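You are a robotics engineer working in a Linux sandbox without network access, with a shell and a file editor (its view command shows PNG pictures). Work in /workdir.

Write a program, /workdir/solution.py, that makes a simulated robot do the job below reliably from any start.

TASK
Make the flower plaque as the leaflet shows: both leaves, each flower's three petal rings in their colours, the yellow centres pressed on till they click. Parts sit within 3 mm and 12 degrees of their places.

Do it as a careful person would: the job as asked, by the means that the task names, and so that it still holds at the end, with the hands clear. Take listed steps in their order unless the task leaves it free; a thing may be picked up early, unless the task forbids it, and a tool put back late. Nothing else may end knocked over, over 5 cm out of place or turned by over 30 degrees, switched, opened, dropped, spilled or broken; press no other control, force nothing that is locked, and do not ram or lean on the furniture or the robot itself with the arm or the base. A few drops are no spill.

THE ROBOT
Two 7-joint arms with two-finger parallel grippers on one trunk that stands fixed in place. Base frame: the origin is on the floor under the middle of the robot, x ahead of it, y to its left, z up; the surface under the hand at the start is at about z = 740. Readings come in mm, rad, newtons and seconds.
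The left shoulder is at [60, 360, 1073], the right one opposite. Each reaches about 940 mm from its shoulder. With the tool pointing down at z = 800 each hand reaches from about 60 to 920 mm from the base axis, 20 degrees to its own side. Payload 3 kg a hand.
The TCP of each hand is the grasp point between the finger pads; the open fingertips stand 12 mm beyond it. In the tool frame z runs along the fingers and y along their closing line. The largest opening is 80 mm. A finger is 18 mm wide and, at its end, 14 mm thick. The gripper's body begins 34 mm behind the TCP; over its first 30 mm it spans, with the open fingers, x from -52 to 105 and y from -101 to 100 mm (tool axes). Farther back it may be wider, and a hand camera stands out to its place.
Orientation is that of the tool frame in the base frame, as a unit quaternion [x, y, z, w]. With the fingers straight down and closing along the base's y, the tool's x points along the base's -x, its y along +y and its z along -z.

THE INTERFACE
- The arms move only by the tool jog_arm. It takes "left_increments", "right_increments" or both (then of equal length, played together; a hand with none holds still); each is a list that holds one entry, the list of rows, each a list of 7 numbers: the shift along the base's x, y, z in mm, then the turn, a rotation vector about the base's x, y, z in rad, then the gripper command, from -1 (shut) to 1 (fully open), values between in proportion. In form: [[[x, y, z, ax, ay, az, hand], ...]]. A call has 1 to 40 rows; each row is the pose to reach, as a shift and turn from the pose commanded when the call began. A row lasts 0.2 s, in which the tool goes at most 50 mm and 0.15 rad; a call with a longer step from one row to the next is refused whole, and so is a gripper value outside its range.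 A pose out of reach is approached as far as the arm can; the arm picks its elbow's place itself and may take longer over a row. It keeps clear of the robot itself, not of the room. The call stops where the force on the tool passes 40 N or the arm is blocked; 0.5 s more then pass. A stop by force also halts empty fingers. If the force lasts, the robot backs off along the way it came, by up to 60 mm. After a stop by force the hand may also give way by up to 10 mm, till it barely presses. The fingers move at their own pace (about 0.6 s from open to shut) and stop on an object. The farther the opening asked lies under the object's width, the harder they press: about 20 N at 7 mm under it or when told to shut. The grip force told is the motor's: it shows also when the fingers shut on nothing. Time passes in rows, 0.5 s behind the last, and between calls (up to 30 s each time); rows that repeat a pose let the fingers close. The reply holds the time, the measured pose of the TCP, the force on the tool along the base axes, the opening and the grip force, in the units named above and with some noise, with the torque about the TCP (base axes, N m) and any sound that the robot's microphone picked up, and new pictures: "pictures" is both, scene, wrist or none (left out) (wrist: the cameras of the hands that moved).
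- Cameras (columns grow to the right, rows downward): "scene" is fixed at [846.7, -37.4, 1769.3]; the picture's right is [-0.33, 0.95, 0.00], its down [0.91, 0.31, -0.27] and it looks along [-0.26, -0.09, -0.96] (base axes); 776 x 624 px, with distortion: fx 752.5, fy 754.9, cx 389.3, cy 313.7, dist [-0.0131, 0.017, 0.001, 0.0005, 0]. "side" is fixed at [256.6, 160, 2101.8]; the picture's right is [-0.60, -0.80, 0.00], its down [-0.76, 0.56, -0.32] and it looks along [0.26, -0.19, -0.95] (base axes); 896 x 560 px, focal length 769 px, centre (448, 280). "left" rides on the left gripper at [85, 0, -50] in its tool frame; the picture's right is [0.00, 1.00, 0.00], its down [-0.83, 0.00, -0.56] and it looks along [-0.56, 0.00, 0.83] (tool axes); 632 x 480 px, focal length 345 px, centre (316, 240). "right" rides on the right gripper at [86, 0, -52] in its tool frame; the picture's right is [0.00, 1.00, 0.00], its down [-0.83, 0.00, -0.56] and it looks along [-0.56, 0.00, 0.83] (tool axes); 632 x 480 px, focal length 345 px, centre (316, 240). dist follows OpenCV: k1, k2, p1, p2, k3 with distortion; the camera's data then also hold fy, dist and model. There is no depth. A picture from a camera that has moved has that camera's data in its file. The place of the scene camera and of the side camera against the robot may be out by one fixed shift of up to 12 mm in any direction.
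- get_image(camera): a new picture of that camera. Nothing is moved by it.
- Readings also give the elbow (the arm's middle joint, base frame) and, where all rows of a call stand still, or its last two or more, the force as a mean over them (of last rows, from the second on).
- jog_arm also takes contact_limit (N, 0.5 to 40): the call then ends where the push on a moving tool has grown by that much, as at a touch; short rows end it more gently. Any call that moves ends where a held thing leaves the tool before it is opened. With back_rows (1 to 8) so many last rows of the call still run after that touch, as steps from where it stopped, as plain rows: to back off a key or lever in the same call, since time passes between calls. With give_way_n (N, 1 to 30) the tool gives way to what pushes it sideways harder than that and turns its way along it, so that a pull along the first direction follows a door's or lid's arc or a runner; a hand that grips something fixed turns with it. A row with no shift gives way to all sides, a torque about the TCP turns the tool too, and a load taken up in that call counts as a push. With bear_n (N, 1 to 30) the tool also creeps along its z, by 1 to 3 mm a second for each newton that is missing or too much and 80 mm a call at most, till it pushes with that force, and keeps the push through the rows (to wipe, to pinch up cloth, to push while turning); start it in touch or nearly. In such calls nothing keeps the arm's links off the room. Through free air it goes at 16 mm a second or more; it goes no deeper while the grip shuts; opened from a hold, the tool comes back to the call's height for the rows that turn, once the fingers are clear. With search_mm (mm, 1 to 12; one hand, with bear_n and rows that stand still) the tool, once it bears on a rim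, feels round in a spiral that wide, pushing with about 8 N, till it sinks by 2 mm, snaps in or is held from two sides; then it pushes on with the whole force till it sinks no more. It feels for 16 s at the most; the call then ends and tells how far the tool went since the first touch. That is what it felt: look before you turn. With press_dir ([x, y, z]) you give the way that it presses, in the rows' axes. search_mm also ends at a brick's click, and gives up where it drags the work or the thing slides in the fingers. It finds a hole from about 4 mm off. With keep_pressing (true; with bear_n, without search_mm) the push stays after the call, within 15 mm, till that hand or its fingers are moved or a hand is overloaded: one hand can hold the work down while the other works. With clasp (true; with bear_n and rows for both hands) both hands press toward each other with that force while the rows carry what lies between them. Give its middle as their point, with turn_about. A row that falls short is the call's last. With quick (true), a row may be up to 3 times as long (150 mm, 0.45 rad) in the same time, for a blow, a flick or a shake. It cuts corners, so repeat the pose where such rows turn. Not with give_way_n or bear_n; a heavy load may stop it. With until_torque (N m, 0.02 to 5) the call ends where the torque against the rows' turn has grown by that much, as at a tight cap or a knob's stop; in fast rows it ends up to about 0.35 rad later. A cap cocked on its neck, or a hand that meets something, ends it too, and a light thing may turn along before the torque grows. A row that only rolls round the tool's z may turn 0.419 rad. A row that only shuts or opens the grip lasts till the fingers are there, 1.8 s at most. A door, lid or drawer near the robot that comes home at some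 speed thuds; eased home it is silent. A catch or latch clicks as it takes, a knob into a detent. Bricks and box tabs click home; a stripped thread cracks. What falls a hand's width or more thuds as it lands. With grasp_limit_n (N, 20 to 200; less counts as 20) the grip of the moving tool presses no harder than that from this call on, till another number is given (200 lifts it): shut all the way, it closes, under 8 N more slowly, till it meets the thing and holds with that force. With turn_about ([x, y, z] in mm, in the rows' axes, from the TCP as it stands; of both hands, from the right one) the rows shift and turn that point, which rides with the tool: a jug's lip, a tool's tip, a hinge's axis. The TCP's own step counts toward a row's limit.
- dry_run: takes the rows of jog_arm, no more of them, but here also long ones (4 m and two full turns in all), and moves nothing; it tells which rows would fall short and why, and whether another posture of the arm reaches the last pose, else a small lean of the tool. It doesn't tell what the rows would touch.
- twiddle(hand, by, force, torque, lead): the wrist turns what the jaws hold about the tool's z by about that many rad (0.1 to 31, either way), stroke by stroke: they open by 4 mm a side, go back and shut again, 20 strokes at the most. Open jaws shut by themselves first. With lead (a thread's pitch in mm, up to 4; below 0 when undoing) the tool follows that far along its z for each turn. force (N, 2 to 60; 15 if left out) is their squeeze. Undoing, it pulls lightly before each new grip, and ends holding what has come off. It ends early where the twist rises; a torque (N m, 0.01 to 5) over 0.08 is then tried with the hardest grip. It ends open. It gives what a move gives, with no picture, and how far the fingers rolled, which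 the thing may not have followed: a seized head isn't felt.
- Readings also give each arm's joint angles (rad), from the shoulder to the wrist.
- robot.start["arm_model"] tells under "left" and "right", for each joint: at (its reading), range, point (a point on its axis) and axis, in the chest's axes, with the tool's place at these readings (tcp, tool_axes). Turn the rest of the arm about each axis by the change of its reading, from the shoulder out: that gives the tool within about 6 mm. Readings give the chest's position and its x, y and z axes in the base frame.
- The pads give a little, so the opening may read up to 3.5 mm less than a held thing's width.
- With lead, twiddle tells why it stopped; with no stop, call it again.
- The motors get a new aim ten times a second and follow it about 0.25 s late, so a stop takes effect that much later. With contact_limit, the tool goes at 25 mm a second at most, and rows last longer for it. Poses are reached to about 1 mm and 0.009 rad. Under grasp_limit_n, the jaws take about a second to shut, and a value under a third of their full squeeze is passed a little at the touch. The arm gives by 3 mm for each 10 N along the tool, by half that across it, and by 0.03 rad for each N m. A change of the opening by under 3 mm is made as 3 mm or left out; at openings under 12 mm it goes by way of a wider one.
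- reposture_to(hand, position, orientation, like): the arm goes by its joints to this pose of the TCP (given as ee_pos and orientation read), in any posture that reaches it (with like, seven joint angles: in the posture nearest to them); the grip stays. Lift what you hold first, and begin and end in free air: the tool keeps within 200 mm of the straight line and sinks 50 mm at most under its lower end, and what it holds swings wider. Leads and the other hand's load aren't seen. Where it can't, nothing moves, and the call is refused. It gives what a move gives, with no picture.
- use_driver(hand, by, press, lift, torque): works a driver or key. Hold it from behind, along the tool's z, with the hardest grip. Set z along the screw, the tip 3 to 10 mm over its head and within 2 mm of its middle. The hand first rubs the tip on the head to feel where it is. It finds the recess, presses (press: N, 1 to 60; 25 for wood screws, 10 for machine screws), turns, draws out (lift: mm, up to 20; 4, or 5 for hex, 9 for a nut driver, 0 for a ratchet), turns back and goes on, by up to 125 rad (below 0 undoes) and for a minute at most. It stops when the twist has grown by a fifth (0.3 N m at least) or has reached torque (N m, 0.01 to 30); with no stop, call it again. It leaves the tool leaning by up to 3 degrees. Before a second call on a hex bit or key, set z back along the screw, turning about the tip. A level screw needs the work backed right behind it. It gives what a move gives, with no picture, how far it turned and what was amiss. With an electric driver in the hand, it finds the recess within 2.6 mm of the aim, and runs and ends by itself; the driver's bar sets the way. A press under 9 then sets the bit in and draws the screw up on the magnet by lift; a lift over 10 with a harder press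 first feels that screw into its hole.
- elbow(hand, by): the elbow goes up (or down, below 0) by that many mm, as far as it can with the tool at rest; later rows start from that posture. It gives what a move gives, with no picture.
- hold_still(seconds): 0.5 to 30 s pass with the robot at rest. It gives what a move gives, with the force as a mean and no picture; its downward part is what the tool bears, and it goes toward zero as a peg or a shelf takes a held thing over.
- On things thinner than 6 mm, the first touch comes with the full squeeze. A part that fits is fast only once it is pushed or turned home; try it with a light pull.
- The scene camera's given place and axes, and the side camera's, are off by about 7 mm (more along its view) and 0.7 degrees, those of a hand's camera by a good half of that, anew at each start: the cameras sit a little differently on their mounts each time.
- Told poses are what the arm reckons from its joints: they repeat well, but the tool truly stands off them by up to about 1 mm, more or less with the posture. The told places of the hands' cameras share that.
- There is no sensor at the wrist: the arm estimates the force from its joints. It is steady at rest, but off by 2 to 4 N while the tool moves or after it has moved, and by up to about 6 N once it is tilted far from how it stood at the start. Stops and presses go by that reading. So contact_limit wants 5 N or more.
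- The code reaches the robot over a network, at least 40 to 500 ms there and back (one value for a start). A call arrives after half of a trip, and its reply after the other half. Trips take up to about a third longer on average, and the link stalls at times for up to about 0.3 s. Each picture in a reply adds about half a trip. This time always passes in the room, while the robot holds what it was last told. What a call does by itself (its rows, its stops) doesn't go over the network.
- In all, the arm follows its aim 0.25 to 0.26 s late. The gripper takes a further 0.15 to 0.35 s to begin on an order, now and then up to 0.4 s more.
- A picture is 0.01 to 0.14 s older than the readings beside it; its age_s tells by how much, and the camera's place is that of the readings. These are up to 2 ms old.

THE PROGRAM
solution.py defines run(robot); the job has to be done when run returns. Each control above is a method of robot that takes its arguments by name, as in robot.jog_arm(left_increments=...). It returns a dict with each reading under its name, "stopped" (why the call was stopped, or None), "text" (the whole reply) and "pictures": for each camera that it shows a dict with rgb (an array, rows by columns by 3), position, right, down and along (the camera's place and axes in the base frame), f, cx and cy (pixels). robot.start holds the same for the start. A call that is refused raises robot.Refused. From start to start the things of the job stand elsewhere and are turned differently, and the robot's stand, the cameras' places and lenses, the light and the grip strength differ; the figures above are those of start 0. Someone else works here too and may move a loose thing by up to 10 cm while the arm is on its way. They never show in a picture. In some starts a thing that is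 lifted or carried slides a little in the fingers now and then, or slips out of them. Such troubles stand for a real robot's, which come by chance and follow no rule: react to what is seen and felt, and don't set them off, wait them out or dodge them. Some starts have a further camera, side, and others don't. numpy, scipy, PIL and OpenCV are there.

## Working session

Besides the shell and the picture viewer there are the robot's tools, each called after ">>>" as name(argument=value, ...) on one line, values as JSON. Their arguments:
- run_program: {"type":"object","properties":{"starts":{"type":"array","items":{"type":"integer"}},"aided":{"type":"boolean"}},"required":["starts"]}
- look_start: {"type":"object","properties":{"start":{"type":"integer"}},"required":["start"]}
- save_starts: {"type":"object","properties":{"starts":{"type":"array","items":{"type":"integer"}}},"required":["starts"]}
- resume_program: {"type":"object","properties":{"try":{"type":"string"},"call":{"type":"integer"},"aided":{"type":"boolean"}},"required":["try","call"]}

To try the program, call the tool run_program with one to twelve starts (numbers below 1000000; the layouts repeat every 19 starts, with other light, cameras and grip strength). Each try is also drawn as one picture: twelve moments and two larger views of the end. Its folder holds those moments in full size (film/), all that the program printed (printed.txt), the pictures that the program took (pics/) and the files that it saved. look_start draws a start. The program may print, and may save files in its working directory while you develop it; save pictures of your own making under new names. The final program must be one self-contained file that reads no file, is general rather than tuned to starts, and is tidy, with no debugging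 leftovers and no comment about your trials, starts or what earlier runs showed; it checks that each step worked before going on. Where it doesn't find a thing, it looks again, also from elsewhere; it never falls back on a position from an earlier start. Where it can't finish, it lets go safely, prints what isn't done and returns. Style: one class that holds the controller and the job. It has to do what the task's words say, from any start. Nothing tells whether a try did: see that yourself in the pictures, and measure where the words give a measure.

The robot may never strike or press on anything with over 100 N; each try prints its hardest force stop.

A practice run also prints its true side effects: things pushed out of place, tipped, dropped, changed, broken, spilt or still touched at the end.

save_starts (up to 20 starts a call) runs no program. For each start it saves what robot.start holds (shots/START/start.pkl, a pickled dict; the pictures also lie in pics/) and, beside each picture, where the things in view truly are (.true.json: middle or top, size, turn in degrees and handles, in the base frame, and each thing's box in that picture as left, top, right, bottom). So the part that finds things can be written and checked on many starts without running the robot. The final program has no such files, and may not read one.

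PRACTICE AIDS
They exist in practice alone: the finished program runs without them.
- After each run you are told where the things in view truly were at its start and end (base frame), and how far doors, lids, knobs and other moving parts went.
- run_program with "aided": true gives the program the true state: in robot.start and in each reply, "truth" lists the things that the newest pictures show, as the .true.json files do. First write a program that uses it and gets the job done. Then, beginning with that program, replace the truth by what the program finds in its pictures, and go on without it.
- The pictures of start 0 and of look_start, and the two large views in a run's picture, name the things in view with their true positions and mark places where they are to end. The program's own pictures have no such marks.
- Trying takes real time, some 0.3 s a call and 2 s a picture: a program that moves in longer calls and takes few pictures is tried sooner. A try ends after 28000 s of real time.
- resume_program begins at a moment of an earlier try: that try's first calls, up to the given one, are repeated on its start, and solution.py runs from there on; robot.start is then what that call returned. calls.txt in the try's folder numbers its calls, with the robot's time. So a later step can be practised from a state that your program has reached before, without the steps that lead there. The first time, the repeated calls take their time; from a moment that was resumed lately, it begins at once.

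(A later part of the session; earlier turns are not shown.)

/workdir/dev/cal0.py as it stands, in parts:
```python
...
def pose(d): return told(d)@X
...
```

>>> run_program(starts=[11,12,13,18,1,7], aided=true)

```text
start 11: the program ran to its end; ended at 487 s after 148 calls; force stops 0; side effects: none; picture: runs/015_start11/film.png
truly, at the start (base frame, mm): die-cut leaf middle [768.0, -125.0, 757.0], turned -87.0 degrees; die-cut leaf middle [768.0, -235.0, 757.0], turned -94.0 degrees; large pink petal ring middle [541.0, -287.0, 754.0], turned -76.0 degrees; large cream petal ring middle [709.0, 136.0, 754.0], turned -172.0 degrees; large purple petal ring middle [775.0, 16.0, 754.0], turned -29.0 degrees; medium cream petal ring middle [569.0, 131.0, 753.0], turned -42.0 degrees; medium purple petal ring middle [823.0, -464.0, 749.0], turned -170.0 degrees; medium pink petal ring middle [546.0, -368.0, 753.0], turned -133.0 degrees; small purple petal ring middle [760.0, -365.0, 752.0], turned -72.0 degrees; small pink petal ring middle [558.0, -142.0, 752.0], turned 172.0 degrees; small cream petal ring middle [631.0, -372.0, 752.0], turned 95.0 degrees; flower centre middle [584.0, 72.0, 755.0], turned 141.0 degrees; flower centre middle [523.0, -198.0, 747.0], turned -136.0 degrees; flower centre middle [744.0, -431.0, 755.0], turned 79.0 degrees; tag-shaped plaque middle [663.0, -180.0, 765.0], turned -90.0 degrees; flower project board middle [675.0, -180.0, 748.0], turned -90.0 degrees
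truly, at the end (base frame, mm): die-cut leaf middle [632.0, -196.0, 761.0], turned 96.0 degrees; die-cut leaf middle [693.0, -126.0, 761.0], turned 75.0 degrees; large pink petal ring middle [649.0, -114.0, 766.0], turned -30.0 degrees; large cream petal ring middle [670.0, 18.0, 754.0], turned 61.0 degrees; large purple petal ring middle [775.0, 16.0, 754.0], turned -29.0 degrees; medium cream petal ring middle [569.0, 131.0, 753.0], turned -42.0 degrees; medium purple petal ring middle [823.0, -464.0, 749.0], turned -170.0 degrees; medium pink petal ring middle [546.0, -368.0, 753.0], turned -133.0 degrees; small purple petal ring middle [760.0, -365.0, 752.0], turned -72.0 degrees; small pink petal ring middle [558.0, -142.0, 752.0], turned 172.0 degrees; small cream petal ring middle [631.0, -372.0, 752.0], turned 95.0 degrees; flower centre middle [584.0, 72.0, 755.0], turned 141.0 degrees; flower centre middle [523.0, -198.0, 747.0], turned -136.0 degrees; flower centre middle [744.0, -431.0, 755.0], turned 79.0 degrees
steps done 3 real 597 cpu 47

start 12: the program ran to its end; ended at 1233 s after 480 calls; force stops 0; side effects: none; picture: runs/015_start12/film.png
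truly, at the start (base frame, mm): die-cut leaf middle [818.0, -175.0, 757.0], turned -87.0 degrees; die-cut leaf middle [818.0, -285.0, 757.0], turned -94.0 degrees; large pink petal ring middle [634.0, -542.0, 754.0], turned -139.0 degrees; large cream petal ring middle [658.0, 50.0, 754.0], turned -100.0 degrees; large purple petal ring middle [826.0, -96.0, 754.0], turned 21.0 degrees; medium cream petal ring middle [738.0, 4.0, 753.0], turned 108.0 degrees; medium purple petal ring middle [575.0, -184.0, 747.0], turned 99.0 degrees; medium pink petal ring middle [749.0, -556.0, 750.0], turned -158.0 degrees; small purple petal ring middle [810.0, -361.0, 752.0], turned 132.0 degrees; small pink petal ring middle [821.0, 21.0, 752.0], turned -64.0 degrees; small cream petal ring middle [698.0, -438.0, 752.0], turned -89.0 degrees; flower centre middle [629.0, -127.0, 755.0], turned -131.0 degrees; flower centre middle [571.0, -448.0, 747.0], turned 76.0 degrees; flower centre middle [785.0, -478.0, 755.0], turned -171.0 degrees; tag-shaped plaque middle [713.0, -230.0, 765.0], turned -90.0 degrees; flower project board middle [725.0, -230.0, 748.0], turned -90.0 degrees
truly, at the end (base frame, mm): die-cut leaf middle [682.0, -243.0, 761.0], turned 102.0 degrees; die-cut leaf middle [745.0, -173.0, 761.0], turned 75.0 degrees; large pink petal ring middle [700.0, -161.0, 766.0], turned -90.0 degrees; large cream petal ring middle [731.0, -233.0, 766.0], turned -138.0 degrees; large purple petal ring middle [700.0, -308.0, 766.0], turned -7.0 degrees; medium cream petal ring middle [700.0, -161.0, 770.0], turned 58.0 degrees; medium purple petal ring middle [732.0, -233.0, 770.0], turned 134.0 degrees; medium pink petal ring middle [700.0, -308.0, 770.0], turned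 -158.0 degrees; small purple petal ring middle [700.0, -161.0, 774.0], turned 148.0 degrees; small pink petal ring middle [732.0, -233.0, 774.0], turned -78.0 degrees; small cream petal ring middle [700.0, -308.0, 774.0], turned -68.0 degrees; flower centre middle [732.0, -233.0, 783.0], turned -139.0 degrees; flower centre middle [699.0, -161.0, 783.0], turned 46.0 degrees; flower centre middle [700.0, -307.0, 783.0], turned -149.0 degrees
steps done 14 real 1589 cpu 72

start 13: the program ran to its end; ended at 484 s after 168 calls; force stops 1, the hardest at 40 N; side effects: none; picture: runs/015_start13/film.png
truly, at the start (base frame, mm): die-cut leaf middle [768.0, -75.0, 757.0], turned -87.0 degrees; die-cut leaf middle [768.0, -185.0, 757.0], turned -94.0 degrees; large pink petal ring middle [529.0, -299.0, 751.0], turned 138.0 degrees; large cream petal ring middle [749.0, 161.0, 754.0], turned 7.0 degrees; large purple petal ring middle [802.0, 79.0, 754.0], turned -71.0 degrees; medium cream petal ring middle [560.0, 149.0, 753.0], turned 56.0 degrees; medium purple petal ring middle [670.0, -315.0, 753.0], turned -64.0 degrees; medium pink petal ring middle [677.0, -399.0, 753.0], turned -133.0 degrees; small purple petal ring middle [813.0, -334.0, 752.0], turned -151.0 degrees; small pink petal ring middle [628.0, 142.0, 752.0], turned -95.0 degrees; small cream petal ring middle [603.0, -461.0, 746.0], turned -22.0 degrees; flower centre middle [525.0, -14.0, 747.0], turned -170.0 degrees; flower centre middle [559.0, -224.0, 755.0], turned 39.0 degrees; flower centre middle [788.0, -417.0, 755.0], turned -38.0 degrees; tag-shaped plaque middle [663.0, -130.0, 765.0], turned -90.0 degrees; flower project board middle [675.0, -130.0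, 748.0], turned -90.0 degrees
truly, at the end (base frame, mm): die-cut leaf middle [764.0, -74.0, 749.0], turned -176.0 degrees; die-cut leaf middle [693.0, -78.0, 761.0], turned 75.0 degrees; large pink petal ring middle [527.0, -300.0, 750.0], turned 138.0 degrees; large cream petal ring middle [750.0, 159.0, 754.0], turned 7.0 degrees; large purple petal ring middle [802.0, 77.0, 754.0], turned -71.0 degrees; medium cream petal ring middle [561.0, 147.0, 753.0], turned 56.0 degrees; medium purple petal ring middle [670.0, -317.0, 753.0], turned -64.0 degrees; medium pink petal ring middle [676.0, -401.0, 753.0], turned -133.0 degrees; small purple petal ring middle [813.0, -336.0, 752.0], turned -151.0 degrees; small pink petal ring middle [629.0, 140.0, 752.0], turned -95.0 degrees; small cream petal ring middle [603.0, -463.0, 746.0], turned -20.0 degrees; flower centre middle [525.0, -14.0, 747.0], turned -170.0 degrees; flower centre middle [559.0, -226.0, 755.0], turned 39.0 degrees; flower centre middle [787.0, -420.0, 755.0], turned -38.0 degrees
steps done 1 real 621 cpu 41

start 18: the program ran to its end; ended at 354 s after 126 calls; force stops 0; side effects: none; picture: runs/015_start18/film.png
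truly, at the start (base frame, mm): die-cut leaf middle [818.0, -125.0, 757.0], turned -87.0 degrees; die-cut leaf middle [818.0, -235.0, 757.0], turned -94.0 degrees; large pink petal ring middle [582.0, -273.0, 753.0], turned 172.0 degrees; large cream petal ring middle [626.0, 112.0, 754.0], turned -162.0 degrees; large purple petal ring middle [839.0, -16.0, 754.0], turned 120.0 degrees; medium cream petal ring middle [713.0, 12.0, 753.0], turned 128.0 degrees; medium purple petal ring middle [660.0, -493.0, 753.0], turned -116.0 degrees; medium pink petal ring middle [775.0, -510.0, 747.0], turned 121.0 degrees; small purple petal ring middle [785.0, -362.0, 752.0], turned -153.0 degrees; small pink petal ring middle [579.0, -75.0, 748.0], turned 90.0 degrees; small cream petal ring middle [654.0, -431.0, 752.0], turned 177.0 degrees; flower centre middle [631.0, -326.0, 755.0], turned 153.0 degrees; flower centre middle [606.0, 15.0, 755.0], turned -174.0 degrees; flower centre middle [572.0, -390.0, 747.0], turned -22.0 degrees; tag-shaped plaque middle [713.0, -180.0, 765.0], turned -90.0 degrees; flower project board middle [725.0, -180.0, 748.0], turned -90.0 degrees
truly, at the end (base frame, mm): die-cut leaf middle [817.0, -129.0, 757.0], turned -87.0 degrees; die-cut leaf middle [861.0, -223.0, 749.0], turned 38.0 degrees; large pink petal ring middle [576.0, -277.0, 750.0], turned 166.0 degrees; large cream petal ring middle [626.0, 109.0, 754.0], turned -162.0 degrees; large purple petal ring middle [839.0, -20.0, 754.0], turned 120.0 degrees; medium cream petal ring middle [713.0, 8.0, 753.0], turned 127.0 degrees; medium purple petal ring middle [658.0, -496.0, 753.0], turned -116.0 degrees; medium pink petal ring middle [774.0, -515.0, 747.0], turned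 119.0 degrees; small purple petal ring middle [784.0, -366.0, 752.0], turned -153.0 degrees; small pink petal ring middle [579.0, -76.0, 748.0], turned 85.0 degrees; small cream petal ring middle [652.0, -434.0, 752.0], turned 176.0 degrees; flower centre middle [630.0, -329.0, 755.0], turned 153.0 degrees; flower centre middle [606.0, 12.0, 755.0], turned -174.0 degrees; flower centre middle [572.0, -390.0, 747.0], turned -22.0 degrees
steps done 0 real 423 cpu 38

start 1: the program ran to its end; ended at 1213 s after 465 calls; force stops 0; side effects: none; picture: runs/015_start1/film.png
truly, at the start (base frame, mm): die-cut leaf middle [718.0, -125.0, 757.0], turned -87.0 degrees; die-cut leaf middle [718.0, -235.0, 757.0], turned -94.0 degrees; large pink petal ring middle [530.0, -368.0, 754.0], turned -90.0 degrees; large cream petal ring middle [632.0, 148.0, 750.0], turned 2.0 degrees; large purple petal ring middle [663.0, 37.0, 754.0], turned -9.0 degrees; medium cream petal ring middle [489.0, -44.0, 753.0], turned -20.0 degrees; medium purple petal ring middle [639.0, -349.0, 753.0], turned 172.0 degrees; medium pink petal ring middle [499.0, -297.0, 753.0], turned 140.0 degrees; small purple petal ring middle [742.0, -306.0, 752.0], turned 29.0 degrees; small pink petal ring middle [764.0, 93.0, 752.0], turned -2.0 degrees; small cream petal ring middle [538.0, -458.0, 752.0], turned -43.0 degrees; flower centre middle [520.0, 72.0, 755.0], turned 69.0 degrees; flower centre middle [577.0, 108.0, 755.0], turned -108.0 degrees; flower centre middle [507.0, -229.0, 755.0], turned -54.0 degrees; tag-shaped plaque middle [613.0, -180.0, 765.0], turned -90.0 degrees; flower project board middle [625.0, -180.0, 748.0], turned -90.0 degrees
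truly, at the end (base frame, mm): die-cut leaf middle [581.0, -195.0, 761.0], turned 99.0 degrees; die-cut leaf middle [644.0, -126.0, 761.0], turned 75.0 degrees; large pink petal ring middle [600.0, -114.0, 766.0], turned -30.0 degrees; large cream petal ring middle [631.0, -186.0, 766.0], turned -20.0 degrees; large purple petal ring middle [599.0, -259.0, 766.0], turned -7.0 degrees; medium cream petal ring middle [599.0, -114.0, 770.0], turned 0.0 degrees; medium purple petal ring middle [631.0, -186.0, 770.0], turned -169.0 degrees; medium pink petal ring middle [599.0, -260.0, 770.0], turned 142.0 degrees; small purple petal ring middle [599.0, -113.0, 774.0], turned 90.0 degrees; small pink petal ring middle [631.0, -186.0, 774.0], turned -20.0 degrees; small cream petal ring middle [599.0, -260.0, 774.0], turned -8.0 degrees; flower centre middle [631.0, -186.0, 783.0], turned 39.0 degrees; flower centre middle [599.0, -260.0, 783.0], turned -118.0 degrees; flower centre middle [599.0, -114.0, 783.0], turned -43.0 degrees
steps done 14 real 1496 cpu 79

start 7: the program ran to its end; ended at 885 s after 400 calls; force stops 0; side effects: none; picture: runs/015_start7/film.png
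truly, at the start (base frame, mm): die-cut leaf middle [768.0, -75.0, 757.0], turned -87.0 degrees; die-cut leaf middle [768.0, -185.0, 757.0], turned -94.0 degrees; large pink petal ring middle [562.0, -290.0, 754.0], turned 86.0 degrees; large cream petal ring middle [669.0, 111.0, 754.0], turned 153.0 degrees; large purple petal ring middle [782.0, 79.0, 754.0], turned -98.0 degrees; medium cream petal ring middle [583.0, 162.0, 753.0], turned 152.0 degrees; medium purple petal ring middle [623.0, -426.0, 753.0], turned -90.0 degrees; medium pink petal ring middle [714.0, -406.0, 753.0], turned -146.0 degrees; small purple petal ring middle [775.0, -284.0, 752.0], turned -86.0 degrees; small pink petal ring middle [688.0, 37.0, 752.0], turned 131.0 degrees; small cream petal ring middle [522.0, -137.0, 745.0], turned -80.0 degrees; flower centre middle [580.0, -9.0, 755.0], turned -56.0 degrees; flower centre middle [604.0, -347.0, 755.0], turned 47.0 degrees; flower centre middle [540.0, -3.0, 755.0], turned 65.0 degrees; tag-shaped plaque middle [663.0, -130.0, 765.0], turned -90.0 degrees; flower project board middle [675.0, -130.0, 748.0], turned -90.0 degrees
truly, at the end (base frame, mm): die-cut leaf middle [767.0, -184.0, 757.0], turned 90.0 degrees; die-cut leaf middle [693.0, -78.0, 761.0], turned 75.0 degrees; large pink petal ring middle [561.0, -293.0, 754.0], turned 85.0 degrees; large cream petal ring middle [668.0, 108.0, 754.0], turned 153.0 degrees; large purple petal ring middle [781.0, 76.0, 754.0], turned -98.0 degrees; medium cream petal ring middle [582.0, 159.0, 753.0], turned 152.0 degrees; medium purple petal ring middle [621.0, -429.0, 753.0], turned -90.0 degrees; medium pink petal ring middle [713.0, -409.0, 753.0], turned -146.0 degrees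; small purple petal ring middle [774.0, -287.0, 752.0], turned -86.0 degrees; small pink petal ring middle [687.0, 34.0, 752.0], turned 131.0 degrees; small cream petal ring middle [519.0, -138.0, 745.0], turned -89.0 degrees; flower centre middle [579.0, -12.0, 755.0], turned -56.0 degrees; flower centre middle [603.0, -350.0, 755.0], turned 47.0 degrees; flower centre middle [539.0, -6.0, 755.0], turned 65.0 degrees
steps done 1 real 1113 cpu 67
```

```bash
cd /workdir/dev; cat > tl.sh <<'E'
#!/bin/sh
# tl.sh RUN 'from pattern' n : compact log after a pattern
sed -n "/$2/,\$p" /workdir/runs/$1/log.txt | grep -v -e elbow -e survey -e '  plaque' -e truth-est -e 'dropped on purpose' -e 'inspect None' | sed 's/ (right hand)//;s/  */ /g;s/; the commanded pose.*//;s/inspect \([a-z]*\) [A-Za-z]*/\1/;s/direct //;s/^\[[0-9]*s //;s/\] \[.*\] [0-9.]*$/]/' | cut -c1-${4:-115} | head -$3
E
chmod +x tl.sh; ./tl.sh 015_start11 '== the large cream' 12; echo; ./tl.sh 015_start13 '== leaf 2' 24; echo; ./tl.sh 015_start18 '== leaf 1' 22
```

```text
c83 v38] == the large cream ring
c85 v40] large [708.89 135.89 753.56] yaw 8.2 tilt 0.2 m 0.92 nv 2
c85 v40] grasp right cost 2.3 True room 5.3 jaws 68 lean 8 rel 8 wrist -74 spare 6
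c90 v41] picked 50.9 28.4
c93 v41] ! DROP [-230.14 36.25 50.06]
c99 v44] large [706.17 105.01 753.44] yaw 5.5 tilt 0.0 m 0.97 nv 1
c99 v44] grasp right cost 1.1 True room 6.4 jaws 68 lean 0 rel 0 wrist 45 spare 4
c104 v45] picked 50.9 34.9
c105 v45] ! row 7: the held thing left the tool []
c105 v45] the large cream ring: the right arm was stopped on its way: stopped in row 7: the held thing left the too
c146 v76] Stopped: it is nowhere to be seen. Not done: the large cream ring, the large purple ring, the medium crea

c41 v24] == leaf 2
c42 v25] leaf [768.3 -75.16 757.27] yaw -87.1 tilt 0.0 m 0.93 nv 1
c42 v25] grasp right cost 0.1 True room 7.0 jaws 44 lean 0 rel 0 wrist 26 spare 35
c47 v26] picked 27.4 11.7
c50 v26] ! DROP [-45.07 113.94 24.53]
c55 v28] leaf [772.56 -86.17 755.44] yaw -161.7 tilt 20.8 m 0.91 nv 2
c55 v28] grasp right cost 22.5 False room 3.0 jaws 36.5 lean 6 rel 20 wrist -49 spare 33
c59 v29] leaf 2: it is not between the fingers
c64 v31] leaf [778.53 -82.71 755.12] yaw -147.6 tilt 15.6 m 0.85 nv 2
c64 v31] grasp right cost 19.2 False room 3.4 jaws 29.95 lean 11 rel 6 wrist -34 spare 29
c68 v32] leaf 2: it is not between the fingers
c72 v33] leaf [791.5 -72.84 749.27] yaw -152.5 tilt 0.0 m 0.93 nv 1
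c72 v33] ! no grasp [-57.35 128.12 -11. ]
c74 v33] ! row 9: contact []
c76 v33] ! dragged by [-15.1 -5.26 0. ]
c77 v34] leaf [781.48 -76.26 749.27] yaw -152.4 tilt 0.0 m 0.88 nv 1
c77 v34] ! no grasp [-53.91 118.11 -11. ]
c79 v34] ! row 9: contact []
c81 v34] ! dragged by [16.62 0.26 0. ]
c84 v36] leaf [790.39 -75.93 749.27] yaw -152.8 tilt 0.0 m 0.94 nv 1
c84 v36] ! no grasp [-54.26 127.01 -11. ]
c86 v36] ! row 9: contact []
c88 v36] ! dragged by [-16.69 -0.17 0. ]
c89 v37] leaf [777.7 -76.06 749.27] yaw -155.8 tilt 0.0 m 0.91 nv 1

c27 v20] == leaf 1
c28 v21] leaf [ 817.54 -235.11 756.1 ] yaw -94.2 tilt 0.0 m 0.96 nv 1
c28 v21] grasp right cost 2.0 True room 6.8 jaws 44 lean 0 rel 0 wrist -149 spare 13
c34 v22] picked 27.0 15.5
c37 v22] ! DROP [45.4 89.59 24.8 ]
c42 v24] leaf [ 808.06 -226.39 753.14] yaw -4.0 tilt 19.3 m 0.90 nv 2
c42 v24] grasp right cost 29.7 False room 2.0 jaws 42.4 lean 2 rel 19 wrist 121 spare 41
c46 v25] leaf 1: it is not between the fingers
c51 v27] leaf [ 815.11 -231.95 752.09] yaw -25.0 tilt 14.4 m 0.92 nv 2
c51 v27] grasp right cost 22.0 False room 1.6 jaws 42.4 lean 4 rel 14 wrist -72 spare 39
c55 v28] leaf 1: it is not between the fingers
c60 v30] leaf [ 821.45 -229.28 752.29] yaw -23.2 tilt 18.7 m 0.80 nv 2
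c60 v30] grasp right cost 22.5 False room 3.2 jaws 34.3 lean 7 rel 17 wrist 102 spare 34
c64 v31] leaf 1: it is not between the fingers
c69 v33] leaf [ 826.62 -228.87 753.48] yaw -25.9 tilt 19.0 m 0.87 nv 2
c69 v33] grasp right cost 21.5 False room 4.1 jaws 38.2 lean 8 rel 17 wrist 99 spare 22
c73 v34] leaf 1: it is not between the fingers
c80 v38] leaf [ 854.31 -223.36 751.28] yaw 32.8 tilt 16.3 m 0.88 nv 2
c80 v38] grasp right cost 31.0 False room 0.8 jaws 42.4 lean 5 rel 14 wrist -14 spare 5
c83 v39] ! row 12: contact []
c84 v39] leaf 1: it is not between the fingers
c90 v41] leaf [ 858.15 -222.53 750.5 ] yaw 30.7 tilt 16.5 m 0.91 nv 2
```

```bash
cd /workdir/dev; ./tl.sh 015_start7 '== leaf 2' 42 130
```

```text
c71 v33] == leaf 2
c72 v34] leaf [767.99 -76.17 757.59] yaw -87.0 tilt 0.0 m 0.92 nv 1
c72 v34] grasp right cost 0.1 True room 6.8 jaws 44 lean 0 rel 0 wrist 26 spare 35
c77 v35] picked 27.3 13.9
c80 v35] ! DROP [-59.65 100.02 24.31]
c85 v37] leaf [767.98 -73.99 753.88] yaw -26.6 tilt 14.2 m 0.91 nv 2
c85 v37] grasp right cost 20.7 False room 2.7 jaws 40.5 lean 4 rel 13 wrist -87 spare 41
c89 v38] leaf 2: it is not between the fingers
c94 v40] leaf [772.28 -73.28 754.52] yaw -31.1 tilt 17.1 m 0.89 nv 2
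c94 v40] grasp right cost 18.7 False room 2.4 jaws 34.3 lean 11 rel 7 wrist 81 spare 54
c98 v41] leaf 2: it is not between the fingers
c105 v45] leaf [ 821.9 -110.28 747.82] yaw 4.9 tilt 11.6 m 0.88 nv 2
c105 v45] grasp right cost 23.5 False room 2.5 jaws 42.4 lean 0 rel 12 wrist -67 spare 20
c109 v46] leaf 2: it is not between the fingers
c114 v48] leaf [ 823.71 -110.62 747.84] yaw 10.9 tilt 11.1 m 0.91 nv 2
c114 v48] grasp right cost 26.3 False room 2.4 jaws 42.4 lean 0 rel 11 wrist -60 spare 19
c118 v49] leaf 2: it is not between the fingers
c123 v51] leaf [ 824.71 -111.56 748.05] yaw 15.6 tilt 11.0 m 0.85 nv 2
c123 v51] grasp right cost 28.0 False room 2.5 jaws 42.4 lean 0 rel 11 wrist -56 spare 18
c127 v52] leaf 2: it is not between the fingers
c132 v54] leaf [ 826.47 -112.59 747.65] yaw 19.7 tilt 10.8 m 0.85 nv 2
c132 v54] grasp right cost 30.9 False room 1.6 jaws 42.4 lean 0 rel 11 wrist -51 spare 17
c137 v55] leaf 2: it is not between the fingers
c142 v57] leaf [ 823.96 -116.18 747.72] yaw 11.4 tilt 11.3 m 0.92 nv 2
c142 v57] grasp right cost 30.0 False room 2.2 jaws 42.4 lean 0 rel 11 wrist -60 spare 20
c146 v58] leaf 2: it is not between the fingers
c151 v60] leaf [ 825.96 -116.35 747.42] yaw 15.8 tilt 10.7 m 0.91 nv 2
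c151 v60] grasp right cost 34.4 False room 1.6 jaws 42.4 lean 0 rel 11 wrist -55 spare 18
c156 v61] leaf 2: it is not between the fingers
c161 v63] leaf [ 827.92 -119.15 747.41] yaw 10.6 tilt 10.2 m 0.89 nv 2
c161 v63] grasp right cost 32.7 False room 1.5 jaws 42.4 lean 0 rel 10 wrist -52 spare 17
c164 v64] ! row 12: contact []
c166 v64] leaf 2: it is not between the fingers
c171 v66] leaf [ 826.31 -118.68 747.17] yaw 15.7 tilt 10.8 m 0.92 nv 2
c171 v66] grasp right cost 37.2 False room 1.2 jaws 42.4 lean 0 rel 11 wrist -55 spare 19
c174 v67] ! row 12: contact []
c175 v67] leaf 2: it is not between the fingers
c180 v69] leaf [ 826.01 -123.72 747.48] yaw -7.0 tilt 10.6 m 0.91 nv 2
c180 v69] grasp right cost 23.1 False room 0.9 jaws 38.2 lean 0 rel 11 wrist -78 spare 24
c183 v70] ! row 12: contact []
c184 v70] leaf 2: it is not between the fingers
c190 v72] leaf [ 829.1 -126.23 749.74] yaw -8.8 tilt 0.7 m 0.91 nv 2
```

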